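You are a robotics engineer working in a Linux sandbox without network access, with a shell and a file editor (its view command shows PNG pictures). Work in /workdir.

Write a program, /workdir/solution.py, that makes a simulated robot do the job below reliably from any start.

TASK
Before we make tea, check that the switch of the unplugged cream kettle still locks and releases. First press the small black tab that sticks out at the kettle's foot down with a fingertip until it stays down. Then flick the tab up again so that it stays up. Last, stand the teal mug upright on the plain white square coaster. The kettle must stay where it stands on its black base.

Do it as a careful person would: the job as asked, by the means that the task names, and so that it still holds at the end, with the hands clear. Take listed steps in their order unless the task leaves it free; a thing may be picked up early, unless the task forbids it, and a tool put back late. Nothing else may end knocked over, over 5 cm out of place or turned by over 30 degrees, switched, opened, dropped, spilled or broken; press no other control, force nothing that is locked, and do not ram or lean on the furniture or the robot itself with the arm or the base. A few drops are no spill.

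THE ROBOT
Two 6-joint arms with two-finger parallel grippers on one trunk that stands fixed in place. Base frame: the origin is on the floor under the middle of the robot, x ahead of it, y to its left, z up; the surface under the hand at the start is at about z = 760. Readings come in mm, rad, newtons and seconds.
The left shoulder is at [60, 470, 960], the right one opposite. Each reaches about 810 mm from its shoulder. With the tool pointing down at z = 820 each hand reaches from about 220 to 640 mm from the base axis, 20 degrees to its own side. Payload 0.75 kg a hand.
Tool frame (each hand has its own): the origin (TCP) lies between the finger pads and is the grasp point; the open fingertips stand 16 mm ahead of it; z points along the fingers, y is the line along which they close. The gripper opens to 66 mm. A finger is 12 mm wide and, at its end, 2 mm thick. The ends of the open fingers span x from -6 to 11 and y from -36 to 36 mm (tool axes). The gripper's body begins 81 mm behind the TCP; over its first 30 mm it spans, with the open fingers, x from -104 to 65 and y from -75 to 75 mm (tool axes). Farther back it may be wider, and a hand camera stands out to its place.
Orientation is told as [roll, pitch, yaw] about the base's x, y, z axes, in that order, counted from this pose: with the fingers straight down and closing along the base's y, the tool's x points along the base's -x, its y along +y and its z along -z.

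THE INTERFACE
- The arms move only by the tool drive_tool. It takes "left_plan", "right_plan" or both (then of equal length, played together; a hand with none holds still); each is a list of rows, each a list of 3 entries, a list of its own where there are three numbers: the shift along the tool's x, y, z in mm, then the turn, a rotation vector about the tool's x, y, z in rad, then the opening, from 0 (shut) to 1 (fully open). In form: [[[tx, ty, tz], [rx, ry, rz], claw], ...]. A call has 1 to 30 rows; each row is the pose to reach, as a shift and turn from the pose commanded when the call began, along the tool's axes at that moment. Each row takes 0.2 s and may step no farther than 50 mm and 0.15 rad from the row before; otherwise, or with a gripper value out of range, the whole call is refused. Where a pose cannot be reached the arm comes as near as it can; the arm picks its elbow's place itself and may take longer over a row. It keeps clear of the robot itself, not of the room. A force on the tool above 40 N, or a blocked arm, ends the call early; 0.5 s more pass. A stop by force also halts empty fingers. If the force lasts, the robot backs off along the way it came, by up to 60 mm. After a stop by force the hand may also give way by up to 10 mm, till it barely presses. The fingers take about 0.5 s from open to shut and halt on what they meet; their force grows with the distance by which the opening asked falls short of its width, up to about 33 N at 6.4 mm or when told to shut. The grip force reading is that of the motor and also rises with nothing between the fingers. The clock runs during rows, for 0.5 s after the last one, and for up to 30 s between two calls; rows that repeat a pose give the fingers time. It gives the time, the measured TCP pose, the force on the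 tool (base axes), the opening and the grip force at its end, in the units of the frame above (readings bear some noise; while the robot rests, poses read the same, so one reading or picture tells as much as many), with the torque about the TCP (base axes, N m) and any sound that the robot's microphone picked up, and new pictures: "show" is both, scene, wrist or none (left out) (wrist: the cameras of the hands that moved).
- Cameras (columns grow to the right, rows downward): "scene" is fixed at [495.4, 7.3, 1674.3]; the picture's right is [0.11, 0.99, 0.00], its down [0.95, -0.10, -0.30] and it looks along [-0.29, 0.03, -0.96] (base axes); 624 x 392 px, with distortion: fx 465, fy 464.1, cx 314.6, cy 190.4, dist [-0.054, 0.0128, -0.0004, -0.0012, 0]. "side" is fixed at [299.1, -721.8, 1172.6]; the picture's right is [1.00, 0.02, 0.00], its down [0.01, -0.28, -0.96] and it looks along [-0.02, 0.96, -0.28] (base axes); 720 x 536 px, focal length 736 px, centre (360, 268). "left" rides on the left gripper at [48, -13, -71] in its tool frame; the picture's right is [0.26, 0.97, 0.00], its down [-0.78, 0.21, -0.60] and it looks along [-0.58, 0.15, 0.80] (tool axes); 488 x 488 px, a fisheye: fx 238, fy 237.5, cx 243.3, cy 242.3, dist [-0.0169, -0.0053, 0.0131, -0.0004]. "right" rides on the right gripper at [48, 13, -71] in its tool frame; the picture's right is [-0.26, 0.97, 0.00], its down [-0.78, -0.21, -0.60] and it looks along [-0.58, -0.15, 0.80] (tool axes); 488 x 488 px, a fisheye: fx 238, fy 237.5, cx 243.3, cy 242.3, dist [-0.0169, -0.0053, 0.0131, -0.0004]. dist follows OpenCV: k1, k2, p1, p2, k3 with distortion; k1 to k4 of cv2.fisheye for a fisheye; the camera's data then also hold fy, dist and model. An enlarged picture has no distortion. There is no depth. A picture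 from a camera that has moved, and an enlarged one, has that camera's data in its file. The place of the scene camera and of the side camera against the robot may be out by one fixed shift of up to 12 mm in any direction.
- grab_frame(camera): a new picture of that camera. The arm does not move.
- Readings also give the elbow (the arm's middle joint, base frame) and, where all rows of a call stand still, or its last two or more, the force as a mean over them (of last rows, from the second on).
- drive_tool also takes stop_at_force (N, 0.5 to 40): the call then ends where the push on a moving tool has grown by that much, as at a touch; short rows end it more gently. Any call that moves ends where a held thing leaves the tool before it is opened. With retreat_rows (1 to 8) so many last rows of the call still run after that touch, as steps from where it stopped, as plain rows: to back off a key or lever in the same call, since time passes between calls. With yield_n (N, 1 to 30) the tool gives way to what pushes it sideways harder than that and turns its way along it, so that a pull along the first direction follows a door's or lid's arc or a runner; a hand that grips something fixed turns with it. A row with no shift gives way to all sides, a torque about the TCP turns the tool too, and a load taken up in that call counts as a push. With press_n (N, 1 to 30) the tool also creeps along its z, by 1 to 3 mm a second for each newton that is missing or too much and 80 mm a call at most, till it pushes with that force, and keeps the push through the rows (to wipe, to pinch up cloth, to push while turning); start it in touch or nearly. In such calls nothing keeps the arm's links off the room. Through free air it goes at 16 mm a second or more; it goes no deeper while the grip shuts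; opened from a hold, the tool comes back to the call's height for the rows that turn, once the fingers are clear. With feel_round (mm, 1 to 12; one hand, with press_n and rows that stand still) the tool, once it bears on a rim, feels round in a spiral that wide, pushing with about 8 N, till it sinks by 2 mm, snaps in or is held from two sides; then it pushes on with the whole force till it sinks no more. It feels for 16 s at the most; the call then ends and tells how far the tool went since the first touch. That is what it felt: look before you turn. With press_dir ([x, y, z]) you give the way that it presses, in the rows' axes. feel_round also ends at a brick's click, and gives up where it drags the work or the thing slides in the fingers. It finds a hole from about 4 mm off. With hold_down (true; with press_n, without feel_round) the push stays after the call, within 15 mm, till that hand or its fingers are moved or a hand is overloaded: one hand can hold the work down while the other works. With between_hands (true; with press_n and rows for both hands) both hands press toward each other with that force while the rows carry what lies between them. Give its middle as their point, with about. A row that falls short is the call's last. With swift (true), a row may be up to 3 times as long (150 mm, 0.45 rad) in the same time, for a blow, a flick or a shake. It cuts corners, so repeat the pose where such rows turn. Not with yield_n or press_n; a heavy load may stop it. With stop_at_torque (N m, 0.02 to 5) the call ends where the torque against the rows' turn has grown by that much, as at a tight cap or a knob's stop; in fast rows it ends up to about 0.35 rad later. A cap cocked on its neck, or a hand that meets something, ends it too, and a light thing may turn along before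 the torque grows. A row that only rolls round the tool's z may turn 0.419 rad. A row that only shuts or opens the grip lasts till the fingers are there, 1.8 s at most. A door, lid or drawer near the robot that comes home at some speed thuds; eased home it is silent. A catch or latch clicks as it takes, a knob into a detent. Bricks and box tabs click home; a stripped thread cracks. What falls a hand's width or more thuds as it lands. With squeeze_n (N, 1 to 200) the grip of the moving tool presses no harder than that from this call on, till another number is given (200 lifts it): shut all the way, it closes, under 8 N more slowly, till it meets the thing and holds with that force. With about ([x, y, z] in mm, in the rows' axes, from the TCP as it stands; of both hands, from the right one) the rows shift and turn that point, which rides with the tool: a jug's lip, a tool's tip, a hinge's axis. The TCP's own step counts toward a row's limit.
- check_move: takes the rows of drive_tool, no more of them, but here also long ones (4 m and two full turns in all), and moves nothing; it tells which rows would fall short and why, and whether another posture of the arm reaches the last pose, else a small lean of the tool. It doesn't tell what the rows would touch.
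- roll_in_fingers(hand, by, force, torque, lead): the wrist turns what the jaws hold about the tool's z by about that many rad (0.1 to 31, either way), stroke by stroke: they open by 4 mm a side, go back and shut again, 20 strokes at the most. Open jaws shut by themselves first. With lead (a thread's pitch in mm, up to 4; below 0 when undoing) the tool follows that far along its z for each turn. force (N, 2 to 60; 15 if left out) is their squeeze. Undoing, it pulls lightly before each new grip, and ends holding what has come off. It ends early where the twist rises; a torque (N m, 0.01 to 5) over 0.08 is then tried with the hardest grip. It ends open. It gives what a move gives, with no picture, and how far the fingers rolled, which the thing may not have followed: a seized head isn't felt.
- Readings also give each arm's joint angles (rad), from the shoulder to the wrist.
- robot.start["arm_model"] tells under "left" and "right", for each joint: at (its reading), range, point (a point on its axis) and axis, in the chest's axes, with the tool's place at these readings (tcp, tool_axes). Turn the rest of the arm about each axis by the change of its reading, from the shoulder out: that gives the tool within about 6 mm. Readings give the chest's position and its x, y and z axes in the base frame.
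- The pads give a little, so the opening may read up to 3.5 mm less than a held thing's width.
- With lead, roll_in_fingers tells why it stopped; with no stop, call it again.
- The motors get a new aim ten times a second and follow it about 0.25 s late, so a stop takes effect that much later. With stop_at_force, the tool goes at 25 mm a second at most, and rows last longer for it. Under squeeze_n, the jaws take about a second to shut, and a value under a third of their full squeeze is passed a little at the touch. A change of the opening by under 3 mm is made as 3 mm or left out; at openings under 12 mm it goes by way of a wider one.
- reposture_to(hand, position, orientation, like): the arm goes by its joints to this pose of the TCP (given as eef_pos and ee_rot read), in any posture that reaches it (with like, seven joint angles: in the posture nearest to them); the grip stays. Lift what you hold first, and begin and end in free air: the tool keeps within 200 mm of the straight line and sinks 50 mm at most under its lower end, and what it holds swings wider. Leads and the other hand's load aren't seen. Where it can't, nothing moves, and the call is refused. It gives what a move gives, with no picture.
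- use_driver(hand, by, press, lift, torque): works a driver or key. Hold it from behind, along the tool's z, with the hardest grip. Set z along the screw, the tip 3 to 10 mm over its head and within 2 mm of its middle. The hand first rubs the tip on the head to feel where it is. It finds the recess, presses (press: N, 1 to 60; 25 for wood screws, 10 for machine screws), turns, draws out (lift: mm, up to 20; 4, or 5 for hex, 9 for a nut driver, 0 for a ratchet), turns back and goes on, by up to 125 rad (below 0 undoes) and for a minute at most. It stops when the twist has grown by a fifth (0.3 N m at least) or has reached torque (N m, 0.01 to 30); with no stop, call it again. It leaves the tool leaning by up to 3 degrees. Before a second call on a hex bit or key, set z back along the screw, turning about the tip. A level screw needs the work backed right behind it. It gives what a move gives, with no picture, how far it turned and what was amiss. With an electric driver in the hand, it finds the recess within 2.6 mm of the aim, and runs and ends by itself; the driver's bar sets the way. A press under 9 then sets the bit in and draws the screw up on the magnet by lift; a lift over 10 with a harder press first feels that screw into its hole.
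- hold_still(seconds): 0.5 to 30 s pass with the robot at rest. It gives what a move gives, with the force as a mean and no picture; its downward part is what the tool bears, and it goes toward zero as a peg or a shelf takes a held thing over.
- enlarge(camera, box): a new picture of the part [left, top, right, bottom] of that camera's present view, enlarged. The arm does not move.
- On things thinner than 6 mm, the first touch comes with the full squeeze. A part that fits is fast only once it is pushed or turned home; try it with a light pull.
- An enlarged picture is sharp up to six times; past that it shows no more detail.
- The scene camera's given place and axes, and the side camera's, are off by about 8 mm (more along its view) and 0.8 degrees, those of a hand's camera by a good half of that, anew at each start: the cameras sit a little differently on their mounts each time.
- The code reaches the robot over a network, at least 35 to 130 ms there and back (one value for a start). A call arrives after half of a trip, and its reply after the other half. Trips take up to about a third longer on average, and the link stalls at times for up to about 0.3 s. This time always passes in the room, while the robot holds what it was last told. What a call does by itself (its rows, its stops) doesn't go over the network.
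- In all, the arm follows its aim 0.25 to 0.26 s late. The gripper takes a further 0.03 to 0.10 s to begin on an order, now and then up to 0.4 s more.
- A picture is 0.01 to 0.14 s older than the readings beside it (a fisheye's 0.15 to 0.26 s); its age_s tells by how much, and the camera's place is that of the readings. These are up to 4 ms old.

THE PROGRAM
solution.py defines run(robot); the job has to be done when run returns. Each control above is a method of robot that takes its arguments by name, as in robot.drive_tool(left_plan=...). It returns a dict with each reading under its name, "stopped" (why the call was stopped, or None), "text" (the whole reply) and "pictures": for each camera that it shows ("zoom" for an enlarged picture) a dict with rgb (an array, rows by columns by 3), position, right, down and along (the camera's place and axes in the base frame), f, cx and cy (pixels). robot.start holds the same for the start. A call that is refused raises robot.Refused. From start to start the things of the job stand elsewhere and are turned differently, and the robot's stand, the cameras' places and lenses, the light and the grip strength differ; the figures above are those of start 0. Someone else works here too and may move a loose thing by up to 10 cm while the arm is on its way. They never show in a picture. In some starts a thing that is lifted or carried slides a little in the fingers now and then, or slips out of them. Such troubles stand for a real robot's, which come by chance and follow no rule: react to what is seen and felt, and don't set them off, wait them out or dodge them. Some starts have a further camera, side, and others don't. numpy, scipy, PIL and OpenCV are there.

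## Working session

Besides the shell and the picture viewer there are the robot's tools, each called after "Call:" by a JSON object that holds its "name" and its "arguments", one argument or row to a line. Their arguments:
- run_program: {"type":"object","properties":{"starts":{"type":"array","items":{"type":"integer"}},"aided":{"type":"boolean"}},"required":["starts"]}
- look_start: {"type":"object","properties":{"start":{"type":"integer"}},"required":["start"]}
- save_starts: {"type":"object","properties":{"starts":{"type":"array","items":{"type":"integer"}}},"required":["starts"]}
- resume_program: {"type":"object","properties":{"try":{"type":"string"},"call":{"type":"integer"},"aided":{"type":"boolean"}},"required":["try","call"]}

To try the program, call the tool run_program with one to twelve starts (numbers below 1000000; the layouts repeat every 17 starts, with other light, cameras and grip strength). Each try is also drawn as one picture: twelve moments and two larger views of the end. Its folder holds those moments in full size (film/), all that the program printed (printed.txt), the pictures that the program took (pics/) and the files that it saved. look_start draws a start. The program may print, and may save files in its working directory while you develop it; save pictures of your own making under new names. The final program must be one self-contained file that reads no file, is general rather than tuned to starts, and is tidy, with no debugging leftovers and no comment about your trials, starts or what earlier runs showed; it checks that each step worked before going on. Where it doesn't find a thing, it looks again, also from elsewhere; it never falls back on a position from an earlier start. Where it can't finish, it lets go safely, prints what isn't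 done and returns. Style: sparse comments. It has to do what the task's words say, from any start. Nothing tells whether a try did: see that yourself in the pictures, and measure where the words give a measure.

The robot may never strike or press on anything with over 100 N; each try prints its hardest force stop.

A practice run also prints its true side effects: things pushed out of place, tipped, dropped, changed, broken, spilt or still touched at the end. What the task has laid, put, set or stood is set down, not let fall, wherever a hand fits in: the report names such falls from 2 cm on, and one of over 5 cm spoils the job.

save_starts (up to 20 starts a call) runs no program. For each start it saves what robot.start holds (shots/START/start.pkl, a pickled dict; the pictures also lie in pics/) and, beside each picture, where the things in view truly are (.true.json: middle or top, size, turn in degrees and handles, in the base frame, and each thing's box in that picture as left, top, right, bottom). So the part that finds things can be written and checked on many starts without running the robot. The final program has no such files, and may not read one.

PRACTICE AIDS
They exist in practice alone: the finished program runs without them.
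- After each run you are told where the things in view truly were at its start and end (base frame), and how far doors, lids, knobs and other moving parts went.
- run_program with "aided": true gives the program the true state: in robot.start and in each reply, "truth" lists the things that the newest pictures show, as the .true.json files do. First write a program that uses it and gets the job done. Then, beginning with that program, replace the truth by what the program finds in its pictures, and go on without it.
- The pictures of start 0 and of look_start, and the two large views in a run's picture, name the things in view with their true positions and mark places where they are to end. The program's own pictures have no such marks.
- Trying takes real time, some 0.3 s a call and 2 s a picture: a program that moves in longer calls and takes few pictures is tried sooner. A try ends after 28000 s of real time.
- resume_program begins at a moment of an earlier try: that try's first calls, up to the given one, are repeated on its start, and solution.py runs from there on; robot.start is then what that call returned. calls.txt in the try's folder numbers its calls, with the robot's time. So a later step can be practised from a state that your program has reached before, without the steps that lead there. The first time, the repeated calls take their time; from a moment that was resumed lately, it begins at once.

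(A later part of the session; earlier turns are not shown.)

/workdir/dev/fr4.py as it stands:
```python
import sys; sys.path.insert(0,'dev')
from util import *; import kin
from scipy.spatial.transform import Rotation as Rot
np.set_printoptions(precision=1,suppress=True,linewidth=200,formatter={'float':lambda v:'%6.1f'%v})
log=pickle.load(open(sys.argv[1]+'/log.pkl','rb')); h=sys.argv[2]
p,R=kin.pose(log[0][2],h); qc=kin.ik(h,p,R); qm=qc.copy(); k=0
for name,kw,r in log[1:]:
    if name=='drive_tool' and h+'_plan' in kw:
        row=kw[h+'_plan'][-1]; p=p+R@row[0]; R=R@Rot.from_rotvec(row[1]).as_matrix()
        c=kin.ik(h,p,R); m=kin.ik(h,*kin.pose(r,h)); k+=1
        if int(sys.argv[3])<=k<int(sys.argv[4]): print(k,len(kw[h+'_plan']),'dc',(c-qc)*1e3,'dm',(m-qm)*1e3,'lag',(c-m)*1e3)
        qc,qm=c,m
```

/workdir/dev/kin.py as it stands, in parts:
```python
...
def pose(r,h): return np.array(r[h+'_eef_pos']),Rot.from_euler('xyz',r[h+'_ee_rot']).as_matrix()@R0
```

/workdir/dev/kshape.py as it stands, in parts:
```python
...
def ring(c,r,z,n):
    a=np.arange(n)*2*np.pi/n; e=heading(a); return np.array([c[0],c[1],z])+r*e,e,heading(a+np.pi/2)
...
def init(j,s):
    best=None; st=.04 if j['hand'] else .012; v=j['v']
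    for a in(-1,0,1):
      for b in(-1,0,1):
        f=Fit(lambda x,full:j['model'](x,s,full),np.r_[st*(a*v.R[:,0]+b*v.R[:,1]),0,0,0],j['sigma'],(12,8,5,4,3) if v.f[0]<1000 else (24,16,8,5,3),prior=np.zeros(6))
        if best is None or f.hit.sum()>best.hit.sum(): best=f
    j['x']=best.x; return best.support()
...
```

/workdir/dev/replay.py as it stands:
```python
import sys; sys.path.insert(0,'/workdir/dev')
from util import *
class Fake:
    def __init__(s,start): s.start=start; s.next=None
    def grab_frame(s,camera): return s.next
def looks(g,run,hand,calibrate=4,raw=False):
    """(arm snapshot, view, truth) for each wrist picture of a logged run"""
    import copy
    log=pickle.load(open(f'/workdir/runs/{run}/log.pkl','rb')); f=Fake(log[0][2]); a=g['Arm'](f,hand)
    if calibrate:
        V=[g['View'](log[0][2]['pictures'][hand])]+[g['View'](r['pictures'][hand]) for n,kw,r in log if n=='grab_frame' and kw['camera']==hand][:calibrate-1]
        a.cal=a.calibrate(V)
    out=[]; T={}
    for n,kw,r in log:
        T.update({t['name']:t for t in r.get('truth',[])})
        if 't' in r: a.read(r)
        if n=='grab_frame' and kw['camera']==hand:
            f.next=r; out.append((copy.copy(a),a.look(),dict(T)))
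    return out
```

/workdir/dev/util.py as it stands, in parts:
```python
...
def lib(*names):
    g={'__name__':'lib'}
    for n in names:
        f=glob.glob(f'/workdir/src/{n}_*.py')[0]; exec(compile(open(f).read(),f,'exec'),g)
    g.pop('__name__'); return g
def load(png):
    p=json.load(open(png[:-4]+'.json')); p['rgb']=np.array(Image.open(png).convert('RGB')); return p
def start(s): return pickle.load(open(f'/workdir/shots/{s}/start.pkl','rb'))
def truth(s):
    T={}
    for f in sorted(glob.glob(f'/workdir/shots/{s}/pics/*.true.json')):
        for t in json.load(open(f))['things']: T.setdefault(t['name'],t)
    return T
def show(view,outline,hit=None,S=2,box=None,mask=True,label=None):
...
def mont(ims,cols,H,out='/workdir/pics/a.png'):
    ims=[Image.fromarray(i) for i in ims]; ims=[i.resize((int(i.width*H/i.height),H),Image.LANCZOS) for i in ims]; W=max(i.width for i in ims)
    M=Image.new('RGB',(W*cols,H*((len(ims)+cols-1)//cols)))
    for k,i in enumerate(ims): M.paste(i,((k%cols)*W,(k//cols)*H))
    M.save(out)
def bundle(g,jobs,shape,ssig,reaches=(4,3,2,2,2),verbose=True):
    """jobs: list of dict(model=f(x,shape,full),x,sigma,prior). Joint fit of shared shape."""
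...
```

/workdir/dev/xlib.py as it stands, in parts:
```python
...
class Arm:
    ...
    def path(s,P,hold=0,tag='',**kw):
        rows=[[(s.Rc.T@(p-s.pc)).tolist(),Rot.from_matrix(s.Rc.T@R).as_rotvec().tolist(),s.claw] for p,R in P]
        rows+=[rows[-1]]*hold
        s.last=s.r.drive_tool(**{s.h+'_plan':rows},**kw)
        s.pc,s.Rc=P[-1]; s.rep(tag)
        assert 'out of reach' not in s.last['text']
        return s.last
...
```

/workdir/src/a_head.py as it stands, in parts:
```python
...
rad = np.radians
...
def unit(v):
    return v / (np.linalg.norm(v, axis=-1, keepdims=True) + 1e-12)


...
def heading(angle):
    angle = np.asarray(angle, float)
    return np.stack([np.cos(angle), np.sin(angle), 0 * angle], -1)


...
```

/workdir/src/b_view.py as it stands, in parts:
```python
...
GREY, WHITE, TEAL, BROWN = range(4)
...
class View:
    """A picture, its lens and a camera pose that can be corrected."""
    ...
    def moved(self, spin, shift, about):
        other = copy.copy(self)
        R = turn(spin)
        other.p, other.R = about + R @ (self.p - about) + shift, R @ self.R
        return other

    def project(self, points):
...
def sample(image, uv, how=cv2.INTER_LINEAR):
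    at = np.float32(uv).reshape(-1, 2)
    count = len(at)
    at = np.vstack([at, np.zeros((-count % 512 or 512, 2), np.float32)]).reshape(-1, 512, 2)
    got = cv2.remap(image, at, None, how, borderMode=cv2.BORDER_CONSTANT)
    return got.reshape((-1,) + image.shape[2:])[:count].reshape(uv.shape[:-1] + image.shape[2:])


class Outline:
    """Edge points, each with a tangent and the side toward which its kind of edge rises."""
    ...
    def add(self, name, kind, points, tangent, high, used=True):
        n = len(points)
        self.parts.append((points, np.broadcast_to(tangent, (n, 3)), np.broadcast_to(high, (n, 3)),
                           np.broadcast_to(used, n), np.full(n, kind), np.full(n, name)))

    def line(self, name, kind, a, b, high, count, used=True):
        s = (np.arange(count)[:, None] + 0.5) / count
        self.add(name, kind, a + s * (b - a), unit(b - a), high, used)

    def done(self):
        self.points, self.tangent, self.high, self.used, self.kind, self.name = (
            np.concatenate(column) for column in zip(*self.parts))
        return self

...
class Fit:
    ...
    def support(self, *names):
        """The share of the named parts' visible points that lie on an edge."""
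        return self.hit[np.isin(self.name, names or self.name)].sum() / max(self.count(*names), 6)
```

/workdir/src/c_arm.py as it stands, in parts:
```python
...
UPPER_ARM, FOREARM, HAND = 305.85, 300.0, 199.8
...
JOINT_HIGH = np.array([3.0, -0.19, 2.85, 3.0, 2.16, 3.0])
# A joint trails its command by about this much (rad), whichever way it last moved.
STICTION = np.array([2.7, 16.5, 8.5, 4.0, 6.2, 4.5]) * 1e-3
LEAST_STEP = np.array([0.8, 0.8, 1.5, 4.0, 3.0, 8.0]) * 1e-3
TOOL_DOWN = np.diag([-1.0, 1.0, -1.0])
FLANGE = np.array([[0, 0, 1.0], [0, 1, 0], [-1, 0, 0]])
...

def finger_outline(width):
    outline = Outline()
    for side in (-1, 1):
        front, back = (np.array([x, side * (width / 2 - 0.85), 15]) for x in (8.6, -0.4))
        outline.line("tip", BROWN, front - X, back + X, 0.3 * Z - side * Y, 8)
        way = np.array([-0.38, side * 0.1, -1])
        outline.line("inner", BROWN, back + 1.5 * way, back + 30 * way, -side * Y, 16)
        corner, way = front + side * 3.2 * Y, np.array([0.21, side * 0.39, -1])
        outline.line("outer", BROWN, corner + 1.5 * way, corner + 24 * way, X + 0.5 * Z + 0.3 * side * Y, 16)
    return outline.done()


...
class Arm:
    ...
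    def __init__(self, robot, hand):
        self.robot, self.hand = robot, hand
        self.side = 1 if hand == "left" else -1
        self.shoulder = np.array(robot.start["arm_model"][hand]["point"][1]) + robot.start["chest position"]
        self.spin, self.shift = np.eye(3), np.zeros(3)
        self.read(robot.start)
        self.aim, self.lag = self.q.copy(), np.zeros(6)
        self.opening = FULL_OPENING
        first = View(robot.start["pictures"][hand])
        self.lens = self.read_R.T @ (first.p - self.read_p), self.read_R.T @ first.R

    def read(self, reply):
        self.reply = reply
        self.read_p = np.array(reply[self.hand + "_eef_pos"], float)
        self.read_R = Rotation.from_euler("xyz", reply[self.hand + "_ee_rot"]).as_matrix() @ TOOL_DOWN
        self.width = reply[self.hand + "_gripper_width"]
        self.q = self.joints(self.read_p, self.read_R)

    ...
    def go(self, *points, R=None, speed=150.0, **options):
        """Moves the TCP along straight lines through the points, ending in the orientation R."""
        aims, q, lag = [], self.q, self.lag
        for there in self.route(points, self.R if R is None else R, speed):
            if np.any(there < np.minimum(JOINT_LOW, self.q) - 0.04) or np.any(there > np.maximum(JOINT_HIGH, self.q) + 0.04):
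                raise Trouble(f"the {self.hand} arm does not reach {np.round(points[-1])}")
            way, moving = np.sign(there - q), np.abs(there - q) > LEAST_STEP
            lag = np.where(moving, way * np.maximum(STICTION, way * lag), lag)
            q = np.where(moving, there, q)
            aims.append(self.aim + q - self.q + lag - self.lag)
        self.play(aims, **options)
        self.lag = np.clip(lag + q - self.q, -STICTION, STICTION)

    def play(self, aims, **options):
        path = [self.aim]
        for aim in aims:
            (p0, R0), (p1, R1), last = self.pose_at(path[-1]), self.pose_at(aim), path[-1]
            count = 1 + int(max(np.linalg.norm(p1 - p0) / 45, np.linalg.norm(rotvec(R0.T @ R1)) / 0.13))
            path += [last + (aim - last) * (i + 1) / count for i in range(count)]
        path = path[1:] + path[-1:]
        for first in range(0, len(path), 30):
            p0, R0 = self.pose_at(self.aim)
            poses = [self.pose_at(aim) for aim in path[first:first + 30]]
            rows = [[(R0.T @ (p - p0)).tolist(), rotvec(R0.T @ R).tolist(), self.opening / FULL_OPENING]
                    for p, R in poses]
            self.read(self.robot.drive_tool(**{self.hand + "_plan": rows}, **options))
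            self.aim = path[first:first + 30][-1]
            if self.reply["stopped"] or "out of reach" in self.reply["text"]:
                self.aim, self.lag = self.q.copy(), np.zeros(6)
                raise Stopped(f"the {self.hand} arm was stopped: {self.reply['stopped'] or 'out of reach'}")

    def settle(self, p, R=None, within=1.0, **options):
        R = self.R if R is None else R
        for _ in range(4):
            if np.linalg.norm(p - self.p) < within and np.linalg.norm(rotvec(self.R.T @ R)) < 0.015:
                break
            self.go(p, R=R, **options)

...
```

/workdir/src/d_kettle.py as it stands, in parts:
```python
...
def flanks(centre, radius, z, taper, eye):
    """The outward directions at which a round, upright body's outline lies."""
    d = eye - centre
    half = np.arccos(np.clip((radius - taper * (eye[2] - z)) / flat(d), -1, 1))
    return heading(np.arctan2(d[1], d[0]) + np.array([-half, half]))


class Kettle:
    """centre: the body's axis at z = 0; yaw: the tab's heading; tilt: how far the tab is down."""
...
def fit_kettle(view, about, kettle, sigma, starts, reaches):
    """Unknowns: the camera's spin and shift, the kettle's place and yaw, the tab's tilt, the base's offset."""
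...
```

Call:
{"name": "run_program", "arguments": {
  "starts": [0,13],
  "aided": true
}}

```text
start 0: the program ran to its end; ended at 38 s after 26 calls; force stops 0; side effects: none; picture: runs/008_start0/film.png
truly, at the start (base frame, mm): kettle switch middle [397.0, 169.0, 798.0], turned to 0.0 degrees (shut 0.0, open 14.0); mug middle [419.0, -135.0, 807.0], turned -41.0 degrees; blank coaster middle [292.0, 1.0, 762.0], turned 0.0 degrees; kettle lid middle [353.0, 270.0, 975.0], turned to -0.0 degrees (shut 0.0, open 82.0); kettle middle [381.0, 267.0, 874.0], turned -5.0 degrees; kettle base middle [350.0, 270.0, 771.0], turned -5.0 degrees; gift tag middle [530.0, 100.0, 761.0], turned -86.0 degrees; gift tag middle [530.0, 30.0, 761.0], turned -88.0 degrees; kettle cord middle [344.0, 423.0, 769.0]; kettle plug middle [390.0, 470.0, 774.0], turned -90.0 degrees; gift tag middle [645.0, 100.0, 761.0], turned -85.0 degrees; blank card middle [700.0, 215.0, 761.0], turned -89.0 degrees; blank card middle [700.0, 330.0, 761.0], turned -89.0 degrees; seal press lever middle [637.0, 530.0, 912.0], turned to -0.0 degrees (shut 0.0, open 38.0)
truly, at the end (base frame, mm): kettle switch middle [396.0, 170.0, 789.0], turned to 14.0 degrees (shut 0.0, open 14.0); mug middle [419.0, -135.0, 807.0], turned -41.0 degrees; blank coaster middle [292.0, 1.0, 762.0], turned 0.0 degrees; kettle middle [381.0, 267.0, 874.0], turned -5.0 degrees; kettle base middle [350.0, 270.0, 771.0], turned -5.0 degrees; gift tag middle [530.0, 100.0, 761.0], turned -86.0 degrees; kettle lid middle [353.0, 270.0, 975.0], turned to -0.0 degrees (shut 0.0, open 82.0); gift tag middle [530.0, 30.0, 761.0], turned -88.0 degrees; gift tag middle [645.0, 100.0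, 761.0], turned -85.0 degrees; kettle cord middle [344.0, 423.0, 769.0]; kettle plug middle [390.0, 470.0, 774.0], turned -90.0 degrees; blank card middle [700.0, 215.0, 761.0], turned -89.0 degrees; blank card middle [700.0, 330.0, 761.0], turned -89.0 degrees; bookmark middle [710.0, 20.0, 761.0], turned -90.0 degrees; tape dispenser middle [520.0, -380.0, 796.0], turned -90.0 degrees; embosser plate middle [655.0, -170.0, 796.0], slid to 0.0 (shut 0.0, open 185.0)
truly, parts that move: kettle switch turns from 0 (shut) to 14 (open) degrees: 0 at the start, 0 to 14 on the way, 14 at the end; kettle lid turns from 0 (shut) to 82 (open) degrees: -0 at the start, -0 to -0 on the way, -0 at the end; seal press lever turns from 0 (shut) to 38 (open) degrees: -0 at the start, -0 to -0 on the way, -0 at the end; hole punch lever turns from 0 (shut) to 32 (open) degrees: -0 at the start, -0 to -0 on the way, -0 at the end; embosser plate slides from 0 (shut) to 185 (open) mm: 0 at the start, 0 to 0 on the way, 0 at the end
cal 0.9345323
cal 0.9557756
view tip [  82.6 -151.5  144.7] tilt -0.0 true 0.0 sup 0.95 0.96 n31 d [-4.7 -1.7  1.5 -0.9 -1.8  5.2] off [ 0.1 -0. ] K [381.0, 267.0, 874.0] -5.0 F [-0.6 -3.8  6.6]
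hover tip [58.7 -0.5 45.4] tilt -0.6 true 0.0 sup 0.85 0.95 n15 d [ 1.8 -2.7 -0.2 -0.4 -2.3 -2.1] off [ 0.2 -0.6] K [381.0, 267.0, 874.0] -5.0 F [-10.7  18.    3.1]
25 tip [44.3 -0.3 16.7] tilt -0.3 true 0.0 sup 0.89 0.94 n13 d [ 0.8 -0.2 -0.   0.8 -0.8 -0.2] off [ 0.6 -0.5] K [381.0, 267.0, 874.0] -5.0 F [  9.9 -18.7  -7. ]
h12 tip [44.6 -0.5 10.3] tilt -0.1 true 0.0 sup 0.92 0.94 n13 d [ 0.1  0.2  0.   0.2 -0.1 -0.2] off [ 0.8 -0.3] K [381.0, 267.0, 874.0] -5.0 F [ 10.6 -18.7  -8. ]
h6 tip [43.9  0.5  8. ] tilt -0.0 true 0.0 sup 0.94 0.92 n12 d [ 0.1 -0.   0.  -0.2  0.  -0.6] off [ 0.9 -0.2] K [381.0, 267.0, 874.0] -5.0 F [-4.3  5.7  4.1]
h3 tip [44.7  0.4  4.5] tilt 3.4 true 3.5 sup 0.92 0.90 n12 d [-0.  -0.1 -0.1  0.  -0.2  0.3] off [ 1.  -0.1] K [381.0, 267.0, 874.0] -5.0 F [-10.   14.2   5. ]
   text: heard: click
h0 tip [43.7 -0.5 -1.1] tilt 14.3 true 14.0 sup 0.94 0.97 n15 d [ 0.   0.  -0.   0.  -0.  -0.1] off [0.9 0. ] K [381.0, 267.0, 874.0] -5.0 F [ 1.2 -3.6  4.7]
off tip [41.8 -1.9  6.8] tilt 14.8 true 14.0 sup 0.93 0.96 n17 d [ 0.  -0.  -0.   0.   0.2 -0.2] off [1.  0.1] K [381.0, 267.0, 874.0] -5.0 F [  8.8 -13.5  -8.7]
calls 26

start 13: the program ran to its end; ended at 28 s after 23 calls; force stops 0; side effects: none; picture: runs/008_start13/film.png
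truly, at the start (base frame, mm): kettle switch middle [447.0, 69.0, 798.0], turned to 0.0 degrees (shut 0.0, open 14.0); mug middle [457.0, -92.0, 807.0], turned -104.0 degrees; blank coaster middle [331.0, -184.0, 762.0], turned -51.0 degrees; kettle lid middle [403.0, 170.0, 975.0], turned to -0.0 degrees (shut 0.0, open 82.0); kettle middle [431.0, 167.0, 874.0], turned -5.0 degrees; kettle base middle [400.0, 170.0, 771.0], turned -5.0 degrees; kettle cord middle [394.0, 323.0, 769.0]; gift tag middle [580.0, -70.0, 761.0], turned -88.0 degrees; gift tag middle [580.0, 0.0, 761.0], turned -86.0 degrees; kettle plug middle [440.0, 370.0, 774.0], turned -90.0 degrees
truly, at the end (base frame, mm): kettle switch middle [446.0, 70.0, 789.0], turned to 14.0 degrees (shut 0.0, open 14.0); mug middle [457.0, -92.0, 807.0], turned -104.0 degrees; blank coaster middle [331.0, -184.0, 762.0], turned -51.0 degrees; kettle middle [431.0, 167.0, 874.0], turned -5.0 degrees; kettle base middle [400.0, 170.0, 771.0], turned -5.0 degrees; gift tag middle [580.0, 0.0, 761.0], turned -86.0 degrees; kettle lid middle [403.0, 170.0, 975.0], turned to -0.0 degrees (shut 0.0, open 82.0); gift tag middle [580.0, -70.0, 761.0], turned -88.0 degrees; gift tag middle [695.0, 0.0, 761.0], turned -85.0 degrees; kettle cord middle [394.0, 323.0, 769.0]; kettle plug middle [440.0, 370.0, 774.0], turned -90.0 degrees; blank card middle [750.0, 115.0, 761.0], turned -89.0 degrees; card table left drawer middle [508.0, 345.0, 654.0], slid to 0.0 (shut 0.0, open 360.0); blank card middle [750.0, 230.0, 761.0], turned -89.0 degrees; bookmark middle [760.0, -80.0, 761.0], turned -90.0 degrees; seal press lever middle [687.0, 430.0, 912.0], turned to -0.0 degrees (shut 0.0, open 38.0)
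truly, parts that move: kettle switch turns from 0 (shut) to 14 (open) degrees: 0 at the start, 0 to 14 on the way, 14 at the end; kettle lid turns from 0 (shut) to 82 (open) degrees: -0 at the start, -0 to -0 on the way, -0 at the end; seal press lever turns from 0 (shut) to 38 (open) degrees: -0 at the start, -0 to -0 on the way, -0 at the end; hole punch lever turns from 0 (shut) to 32 (open) degrees: -0 at the start, -0 to -0 on the way, -0 at the end; foil press power switch slides from 0 (shut) to 12 (open) mm: 0 at the start, 0 to 0 on the way, 0 at the end; embosser plate slides from 0 (shut) to 185 (open) mm: 0 at the start, 0 to 0 on the way, 0 at the end; card table left drawer slides from 0 (shut) to 360 (open) mm: 0 at the start, 0 to 0 on the way, 0 at the end
cal 0.6293099
cal 0.975
view tip [114.2 -19.2 141.8] tilt -0.0 true 0.0 sup 0.89 1.00 n16 d [ 1.9  3.9 -1.6  2.  -1.8  2.9] off [ 0. -0.] K [431.0, 167.0, 874.0] -5.0 F [-15.5 -12.7   0.1]
hover tip [53.8  1.  48.7] tilt 0.2 true 0.0 sup 0.83 1.00 n14 d [ 0.3 -0.  -0.2 -0.5 -0.  -0.7] off [ 0.2 -0.1] K [431.0, 167.0, 874.0] -5.0 F [-14.6 -16.6   4.9]
25 tip [42.2  3.5 24. ] tilt -0.0 true 0.0 sup 0.86 1.00 n12 d [ 0.  -0.2 -0.1 -0.   0.5  0.1] off [ 0.4 -0.1] K [431.0, 167.0, 874.0] -5.0 F [-13.7 -15.2   5.6]
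h12 tip [42.6  3.5 10.3] tilt 0.1 true 0.0 sup 0.88 1.00 n10 d [ 0.  -0.1 -0.2  0.1  0.1  0.1] off [0.6 0. ] K [431.0, 167.0, 874.0] -5.0 F [4.3 4.3 3.4]
h6 tip [44.8 -1.   3.4] tilt 4.5 true 4.5 sup 0.88 1.00 n10 d [ 0.  -0.1 -0.   0.3  0.3  0.3] off [0.6 0.1] K [431.0, 167.0, 874.0] -5.0 F [ 7.6  9.3 -2.2]
   text: heard: click
h3 tip [44.2 -0.9 -1.7] tilt 14.1 true 14.0 sup 0.89 1.00 n11 d [-0.  -0.1 -0.1 -0.   0.   0.6] off [0.7 0.1] K [431.0, 167.0, 874.0] -5.0 F [-6.9 -7.2  5.4]
off tip [45.  -3.7 -3.6] tilt 14.0 true 14.0 sup 0.88 1.00 n11 d [-0.1 -0.  -0.   0.1  0.  -0.4] off [0.7 0.2] K [431.0, 167.0, 874.0] -5.0 F [-0.5 -0.4 -7.9]
calls 23
```

```bash
cd /workdir; python dev/fr4.py runs/008_start13 right 1 52; echo; python dev/fr4.py runs/008_start0 left 1 52
```

```text
1 3 dc [   0.0   30.7 -144.7    0.0  128.2    0.0] dm [  -2.5   10.9 -125.6    0.2  117.5   -0.8] lag [   2.5   19.8  -19.1   -0.2   10.6    0.8]
2 11 dc [-808.0 -462.0  494.7   -0.0  -75.2 -805.6] dm [-808.7 -425.1  479.6   14.3  -71.0 -802.9] lag [   3.2  -17.1   -4.0  -14.5    6.5   -1.9]
3 29 dc [ 656.1  854.8 -435.6  769.0 -1037.2 -2358.1] dm [ 654.2  826.3 -424.8  759.4 -1022.1 -2367.2] lag [   5.0   11.4  -14.8   -4.9   -8.6    7.2]
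4 5 dc [ 111.4  241.8 -116.6   17.5 -184.9  -58.4] dm [ 114.0  245.6 -126.1    8.9 -183.0  -50.6] lag [   2.5    7.6   -5.2    3.7  -10.5   -0.5]
5 4 dc [  20.2   59.5  -29.7   25.1  -32.3  -11.7] dm [  18.5   62.0  -30.5   23.9  -37.4  -10.4] lag [   4.2    5.0   -4.4    4.9   -5.4   -1.9]
6 3 dc [  -6.9   22.4   20.4   43.5  -13.6  -51.0] dm [  -2.5   25.5   -0.2   45.8   -9.9  -52.8] lag [  -0.3    1.9   16.2    2.7   -9.1   -0.0]
7 2 dc [  -1.1  -20.9   16.5   19.1    0.0  -22.3] dm [  -0.1   -1.0   21.4    7.8   -2.9  -12.7] lag [  -1.3  -17.9   11.3   14.0   -6.3   -9.6]
8 2 dc [  -1.2   36.9  -14.5   21.5   -0.0  -20.1] dm [  -1.1   12.7   -2.2   27.8   -4.1  -20.7] lag [  -1.4    6.3   -1.0    7.7   -2.2   -9.0]
9 3 dc [  -1.0  -47.2   -3.6  -35.1   21.5   39.3] dm [  -0.7   -0.2   -1.6  -25.9   16.3   28.8] lag [  -1.7  -40.6   -3.0   -1.5    2.9    1.5]

1 4 dc [  -0.0   39.9 -283.4    0.0  257.7    0.0] dm [  -0.5   20.4 -264.8   -0.4  249.4    1.8] lag [   0.5   19.4  -18.6    0.4    8.4   -1.8]
2 10 dc [ 660.6 -560.1  631.7   -0.0 -117.6  662.4] dm [ 668.0 -531.3  614.0  -14.4 -110.5  664.2] lag [  -6.9   -9.3   -0.8   14.8    1.2   -3.6]
3 30 dc [-929.3  421.5 -370.6  425.4  271.9 1369.7] dm [-934.4  400.6 -363.6  437.7  269.8 1359.4] lag [  -1.9   11.6   -7.8    2.5    3.3    6.6]
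4 29 dc [-408.4  406.5   48.9  466.6 -321.4 1527.9] dm [-409.5  410.8   35.3  474.0 -310.2 1527.0] lag [  -0.7    7.3    5.8   -4.9   -7.9    7.5]
5 8 dc [ 368.1  317.4 -213.9  -65.0   90.9 -115.4] dm [ 366.2  313.5 -203.3  -63.6   79.9 -104.2] lag [   1.1   11.2   -4.9   -6.3    3.1   -3.7]
6 4 dc [  21.8  -48.1  103.2  -47.8  -88.9  -28.9] dm [  21.2   -4.6   87.1  -52.1  -81.1  -31.9] lag [   1.7  -32.3   11.3   -2.0   -4.7   -0.7]
7 2 dc [   2.4   -4.6   18.9   -9.3  -29.9  -22.6] dm [   0.6   -4.4   22.4   -5.3  -33.5  -24.5] lag [   3.4  -32.5    7.7   -6.1   -1.1    1.2]
8 2 dc [   1.0   41.7    0.0   -0.0  -11.4   -0.0] dm [   4.7    0.4    2.3   -3.9   -6.9    3.7] lag [  -0.2    8.8    5.4   -2.2   -5.6   -2.5]
9 2 dc [  -5.0   12.6  -12.9   -0.0   -0.0  -15.1] dm [  -0.4   10.9   -6.0   -0.5   -0.4  -13.2] lag [  -4.8   10.5   -1.4   -1.6   -5.2   -4.4]
10 2 dc [  -2.1    9.0   15.4   -0.0   -7.5   -0.0] dm [  -2.0    9.6    4.1    0.7   -6.8   -4.9] lag [  -4.9    9.9    9.9   -2.3   -5.9    0.5]
11 3 dc [   0.0  -56.8   -0.0    0.0   29.1   20.2] dm [  -3.2  -14.0    1.5   -0.2   20.7    9.7] lag [  -1.8  -32.9    8.5   -2.1    2.5   11.0]
```

```bash
cd /workdir; cat > dev/fr5.py <<'E'
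import sys; sys.path.insert(0,'dev')
from util import *; import kin
from scipy.spatial.transform import Rotation as Rot
D=[]
for run in sorted(glob.glob('runs/00[7-9]*')+glob.glob('runs/01*')):
  if not os.path.exists(run+'/log.pkl'): continue
  log=pickle.load(open(run+'/log.pkl','rb'))
  for h in('left','right'):
    p,R=kin.pose(log[0][2],h); qc=kin.ik(h,p,R); qm=qc.copy(); seq=[]
    for name,kw,r in log[1:]:
      if name=='drive_tool' and h+'_plan' in kw:
        if 'out of reach' in r['text'] or r['stopped']: break
        rows=kw[h+'_plan']; C=[qc]+[kin.ik(h,p+R@x[0],R@Rot.from_rotvec(x[1]).as_matrix()) for x in rows]; row=rows[-1]; p=p+R@row[0]; R=R@Rot.from_rotvec(row[1]).as_matrix()
        c=C[-1]; m=kin.ik(h,*kin.pose(r,h)); d=np.diff(C,axis=0); mono=(d>-1e-4).all(0)|(d<1e-4).all(0)
        seq.append((m,m-qm,c-m,mono&(np.sign(m-qm)==np.sign(c-qc)))); qc,qm=c,m
    for j in range(6):
      last=None
      for m,dm,lag,mono in seq:
        if abs(dm[j])>.004 and mono[j]:
          if last is not None and np.sign(dm[j])!=last[1] and np.abs(m-last[0]).max()<.35:
            reach=305.85*np.cos(m[1])+300*np.cos(m[1]+m[2]); D.append((run[5:],h,j,reach,(lag[j]-last[2])*np.sign(dm[j])*1e3))
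          last=(m,np.sign(dm[j]),lag[j])
for j in range(6):
    d=[x for x in D if x[2]==j]; r=np.array([x[3] for x in d]); b=np.array([x[4] for x in d])
    if len(d)>2: print(j,len(d),'median',np.median(b).round(1),'sd',b.std().round(1),'fit',np.polyfit(r,b,1).round(3).tolist())
for k in sorted({x[:2] for x in D}): print(k,[(int(x[3]),int(x[4])) for x in D if x[:2]==k and x[2]==1],[int(x[4]) for x in D if x[:2]==k and x[2]==2])
E
python dev/fr5.py
```

```text
0 25 median 4.8 sd 2.9 fit [-0.014, 10.645]
1 40 median 33.6 sd 7.6 fit [0.067, 5.974]
2 64 median 11.2 sd 6.4 fit [-0.003, 12.378]
3 49 median 1.5 sd 3.0 fit [-0.006, 4.312]
4 93 median 5.8 sd 3.7 fit [-0.018, 13.849]
5 60 median 3.1 sd 4.1 fit [-0.01, 7.641]
('007_start0', 'left') [(423, 31), (268, 26)] [10, 11, 11]
('007_start0', 'right') [(440, 35), (272, 25), (273, 23), (275, 25), (412, 30), (426, 33), (431, 37), (433, 35), (398, 34), (276, 25), (274, 26)] [9, 12, 16, 16, 14, 11, 9, 11, 12, 13]
('007_start2', 'left') [] [9, 6, 0, 11, 1, 11, 11, 25, 12, -6, 16]
('007_start2', 'right') [(275, 24), (273, 26), (479, 38), (491, 43), (493, 34), (504, 44), (510, 39), (512, 38), (511, 34), (479, 35), (275, 24), (272, 23), (276, 27)] [11, 10, 17, 11, 3, 4, 5, 14, 15, 19, 7, 11, 5, 9]
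('007_start5', 'left') [(437, 33), (270, 19), (266, 22), (270, 22), (266, 19)] [11, 10, 11, 7, 44]
('007_start5', 'right') [(496, 37), (507, 43), (529, 44), (530, 41), (495, 34), (275, 28)] [13, 10, 8, 7, 9, 13, 12, 15, 6, 1, 6, 4, 10, 10, 9, 9, 15]
('008_start0', 'left') [(516, 43), (513, 43), (513, 42)] [16, 9, 11]
('008_start13', 'right') [] [15]/workdir/dev/kin.py:13: RuntimeWarning: invalid value encountered in arccos
  q2=-np.arctan2(d[2],np.hypot(d[0],d[1]))-np.arccos((L1*L1+D*D-L2*L2)/(2*L1*D))
/workdir/dev/kin.py:14: RuntimeWarning: invalid value encountered in arccos
  q3=np.pi-np.arccos((L1*L1+L2*L2-D*D)/(2*L1*L2))
```

```bash
cd /workdir; python - <<'E'
s=open('/workdir/src/c_arm.py').read()
a=s.index('# A joint trails'); b=s.index('TOOL_DOWN =')
s=s[:a]+"LEAST_STEP = np.array([0.8, 0.8, 1.8, 4.0, 3.0, 8.0]) * 1e-3\n"+s[b:]
s=s.replace('''def finger_outline(width):''','''def trailing(q, ways):
    """How far (rad) the joints trail their commands after moving these ways; the shoulder's share grows with reach."""
    lag = ways * np.array([2.4, 0, 6.0, 2.0, 3.5, 2.5])
    lag[1] = (ways[1] - 1) * (2.3 + 0.035 * (UPPER_ARM * np.cos(q[1]) + FOREARM * np.cos(q[1] + q[2])))
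    return lag / 1000


def finger_outline(width):''')
s=s.replace("self.aim, self.lag = self.q.copy(), np.zeros(6)","self.aim, self.ways = self.q.copy(), np.zeros(6)")
s=s.replace("aims, q, lag = [], self.q, self.lag","aims, q, ways = [], self.q, self.ways\n        bias = self.aim - q - trailing(q, ways)")
a=s.index('            way, moving = np.sign'); b=s.index('    def play(self')
s=s[:a]+'''            moving = np.abs(there - q) > LEAST_STEP
            ways, q = np.where(moving, np.sign(there - q), ways), np.where(moving, there, q)
            aims.append(q + bias + trailing(q, ways))
        self.ways = ways
        self.play(aims, **options)

'''+s[b:]
s=s.replace("within=1.0","within=1.5").replace("< 0.015:","< 0.025:")
open('/workdir/src/c_arm.py','w').write(s)
E
cat > dev/mshape.py <<'E'
import sys; sys.path.insert(0,'dev')
from replay import *
g=lib('a','b','c','d'); globals().update(g)
def outline(c,eye,s):
    Rw,zw,Rf,zf,Rs,Rs2,Rb,zb=s; o=Outline()
    P,e,t=ring(c,Rw,zw,72); f=np.sum(unit((eye-P)*[1,1,0])*e,1); o.add('lip',TEAL,P,t,e-Z,f>.15)
    P,e,t=ring(c,Rf,zf,72); o.add('rim',WHITE,P,t,-e,f<-.1)
    for e in flanks(c,Rs,800,0,eye): o.line('wall',TEAL,c+Rs2*e+772*Z,c+Rs*e+848*Z,-e,16)
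    P,e,t=ring(c,Rb,zb,72); o.add('foot',TEAL,P,t,Z-e,f>.15)
    return o.done()
def job(v,c,about,sg):
    def model(x,s,full):
        w=v.moved(x[:3],x[3:6],about); return w,outline(c,w.p,s)
    return dict(model=model,x=np.zeros(6),prior=np.zeros(6),sigma=sg,v=v,hand=sg[0]>.02)
def cen(T): m=T['mug']; return (np.array(m['centre'])-19*heading(rad(m['yaw'])))*[1,1,0]
import kshape; kshape.__dict__.update(g)
s0=[39,853.5,39,854.5,39,39,37,762]; jobs=[]
for run in('007_start0','007_start2','007_start5'):
    for a,v,T in looks(g,run,'right')[2:6]: jobs.append(job(v,cen(T),a.p,[.05]*3+[8]*3))
for s in range(17):
    d=start(s); T=truth(s)
    if s in(0,2,4,5,7,8,9,11,15): v=View(d['pictures']['side']); jobs.append(job(v,cen(T),v.p,[.01]*3+[6]*3))
sup=[kshape.init(j,s0) for j in jobs]; print(np.array(sup))
s=bundle(g,jobs,s0,[1,2,1,.3,.3,2,2,1],(5,4,3,3,2,2))
print(np.array([j['fit'].support() for j in jobs])); print(np.array([j['x'] for j in jobs[:12]])*[57,57,57,1,1,1])
mont([show(j['fit'].view,j['fit'].outline,j['fit'].hit,4,'auto') for j in jobs[:18]],6,310)
E
python dev/mshape.py
```

```text
[0.84 0.85 0.85 0.8  0.92 0.94 0.85 0.85 0.85 0.85 0.77 0.75 0.83 0.84 0.93 0.69 0.62 0.95 0.63 0.71 0.92]
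5 [ 37.8  853.12  38.47 854.52  39.18  37.6   36.46 761.63] support 0.82
4 [ 37.64 853.05  38.38 854.55  39.26  37.29  36.26 761.36] support 0.87
3 [ 37.62 853.06  38.37 854.56  39.3   37.23  36.24 761.31] support 0.87
3 [ 37.62 853.07  38.36 854.56  39.32  37.2   36.23 761.29] support 0.87
2 [ 37.66 853.11  38.37 854.56  39.34  37.23  36.3  761.33] support 0.87
2 [ 37.68 853.13  38.36 854.56  39.35  37.26  36.34 761.36] support 0.87
sd [0.16 0.34 0.16 0.28 0.13 0.16 0.22 0.48]
[0.87 0.87 0.87 0.85 0.93 0.98 0.89 0.89 0.92 0.87 0.8  0.78 0.95 0.96 0.94 0.76 0.71 0.96 0.76 0.79 0.95]
[[ 0.18  0.33  0.44 -3.58 -1.17 -4.61]
 [ 0.32  0.11  0.37 -3.2  -2.62 -2.52]
 [ 0.36 -0.01  0.32 -2.61 -3.16 -1.09]
 [ 0.36 -0.01  0.31 -1.96 -3.66 -0.77]
 [ 3.65  1.31 -0.05  0.35 -0.8  -1.82]
 [ 3.62  1.01  0.   -0.01 -0.1  -0.4 ]
 [ 3.42  1.05 -0.52  1.07  3.02  0.43]
 [ 3.53  1.07 -0.57  1.25  3.02  0.38]
 [ 2.54  1.11 -0.26  1.73 -1.71 -4.25]
 [ 2.33  1.04 -0.18  1.77 -1.42 -2.76]
 [ 2.32  1.05 -0.11  1.64 -1.3  -1.36]
 [ 2.45  0.96 -0.11  1.78 -0.95 -0.59]]
```

View /workdir/pics/a.png

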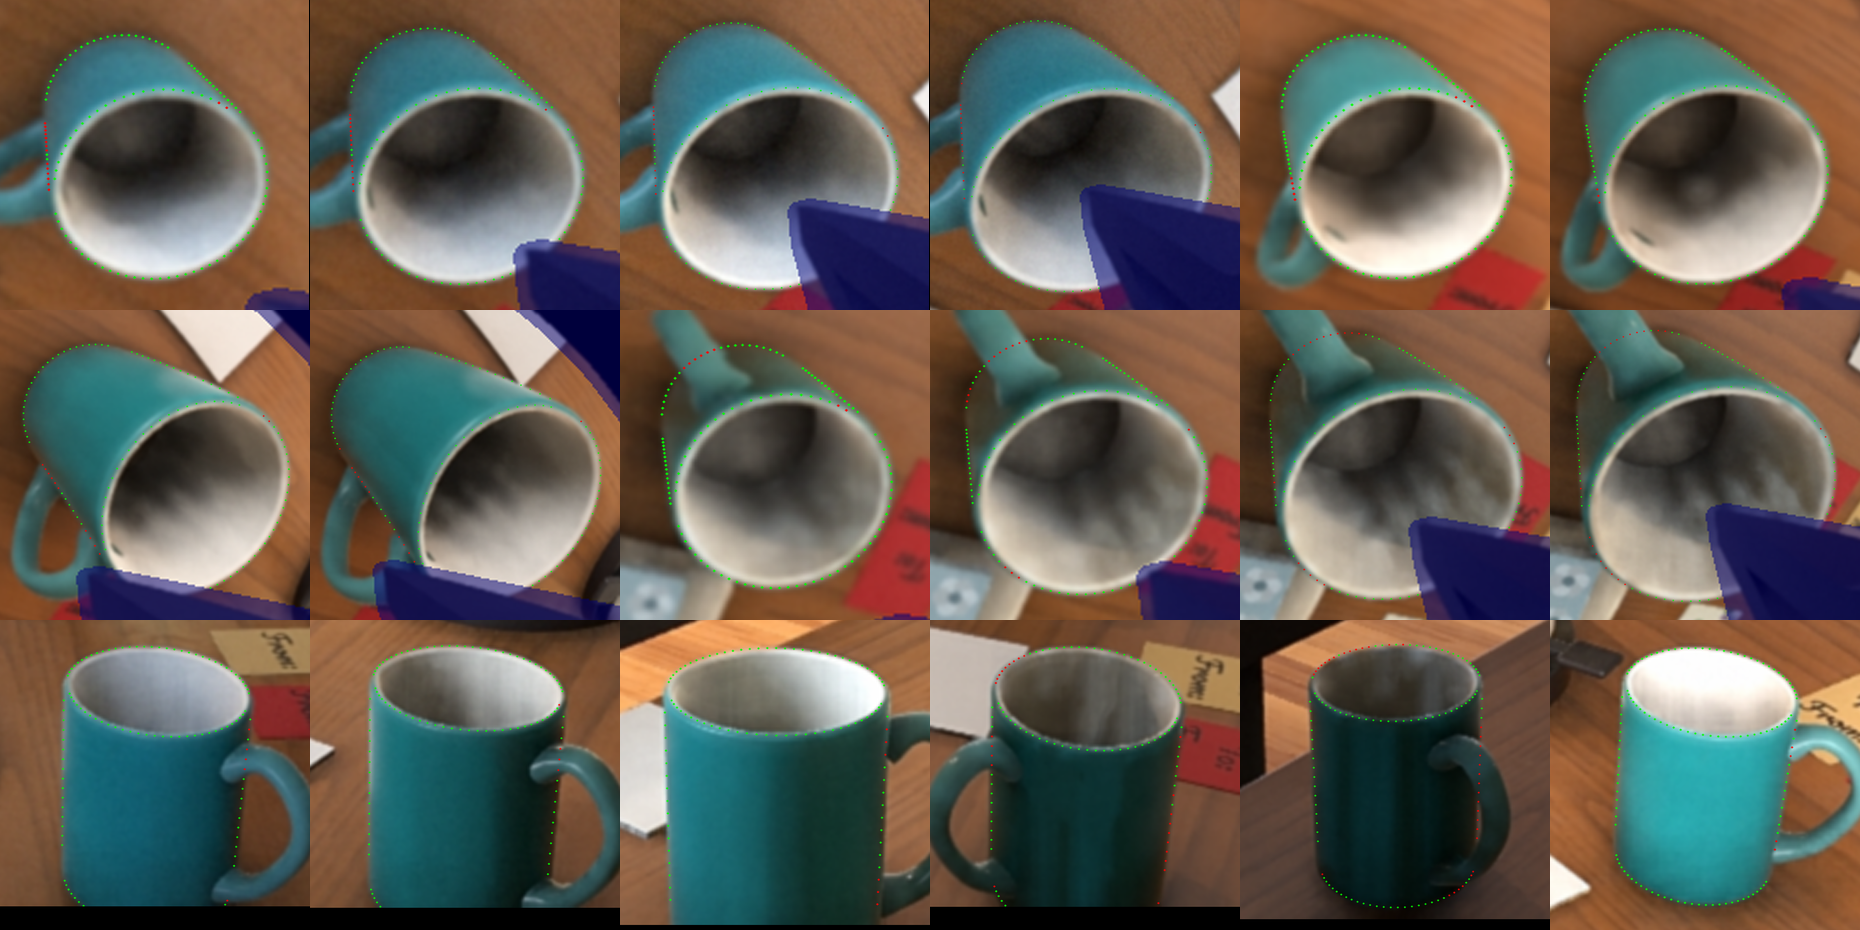

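```bash
cd /workdir; python - <<'E'
import sys; sys.path.insert(0,'dev')
from kshape2 import *
import mshape
E
python - <<'E' 2>&1 | tail -3
import sys; sys.path.insert(0,'/workdir/dev')
from replay import *
g=lib('a','b','c','d'); globals().update(g); ims=[]
def rect(v,c,yaw,r0,r1,z0,z1,S):
    r,z=np.meshgrid(np.arange(r0,r1,1/S),np.arange(z1,z0,-1/S)); P=c+r[...,None]*heading(yaw)+z[...,None]*Z
    im=np.uint8(255*(sample(v.rgb,v.project(P))/255)**.7).copy()
    for x in range(-200,200,20):
        if r0<x<r1: cv2.line(im,(int((x-r0)*S),0),(int((x-r0)*S),2000),(255,255,0),1); cv2.putText(im,str(x),(int((x-r0)*S)+2,12),0,.4,(255,0,0))
    for y in range(760,1100,20):
        if z0<y<z1: cv2.line(im,(0,int((z1-y)*S)),(2000,int((z1-y)*S)),(255,255,0),1); cv2.putText(im,str(y),(0,int((z1-y)*S)-2),0,.4,(255,0,0))
    return im
for s in(2,4):
    v=View(start(s)['pictures']['side']); K=np.array(truth(s)['kettle base']['centre'])*[1,1,0.]
    f,k=fit_kettle(v,v.p,Kettle(K,rad(-65)),[.01]*3+[6]*3+[0]*6,[np.r_[a,0,b,np.zeros(9)] for a in(-.01,0,.01) for b in(-.01,0,.01)],(12,8,5,3,2))
    ims.append(rect(f.view,K,rad(-5),-120,160,755,1020,3))
mont(ims,2,795)
E
```

```text
[0.84 0.85 0.85 0.8  0.92 0.94 0.85 0.85 0.85 0.85 0.77 0.75 0.83 0.84 0.93 0.69 0.62 0.95 0.63 0.71 0.92]
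5 [ 37.8  853.12  38.47 854.52  39.18  37.6   36.46 761.63] support 0.82
4 [ 37.64 853.05  38.38 854.55  39.26  37.29  36.26 761.36] support 0.87
3 [ 37.62 853.06  38.37 854.56  39.3   37.23  36.24 761.31] support 0.87
3 [ 37.62 853.07  38.36 854.56  39.32  37.2   36.23 761.29] support 0.87
2 [ 37.66 853.11  38.37 854.56  39.34  37.23  36.3  761.33] support 0.87
2 [ 37.68 853.13  38.36 854.56  39.35  37.26  36.34 761.36] support 0.87
sd [0.16 0.34 0.16 0.28 0.13 0.16 0.22 0.48]
[0.87 0.87 0.87 0.85 0.93 0.98 0.89 0.89 0.92 0.87 0.8  0.78 0.95 0.96 0.94 0.76 0.71 0.96 0.76 0.79 0.95]
[[ 0.18  0.33  0.44 -3.58 -1.17 -4.61]
 [ 0.32  0.11  0.37 -3.2  -2.62 -2.52]
 [ 0.36 -0.01  0.32 -2.61 -3.16 -1.09]
 [ 0.36 -0.01  0.31 -1.96 -3.66 -0.77]
 [ 3.65  1.31 -0.05  0.35 -0.8  -1.82]
 [ 3.62  1.01  0.   -0.01 -0.1  -0.4 ]
 [ 3.42  1.05 -0.52  1.07  3.02  0.43]
 [ 3.53  1.07 -0.57  1.25  3.02  0.38]
 [ 2.54  1.11 -0.26  1.73 -1.71 -4.25]
 [ 2.33  1.04 -0.18  1.77 -1.42 -2.76]
 [ 2.32  1.05 -0.11  1.64 -1.3  -1.36]
 [ 2.45  0.96 -0.11  1.78 -0.95 -0.59]]
```

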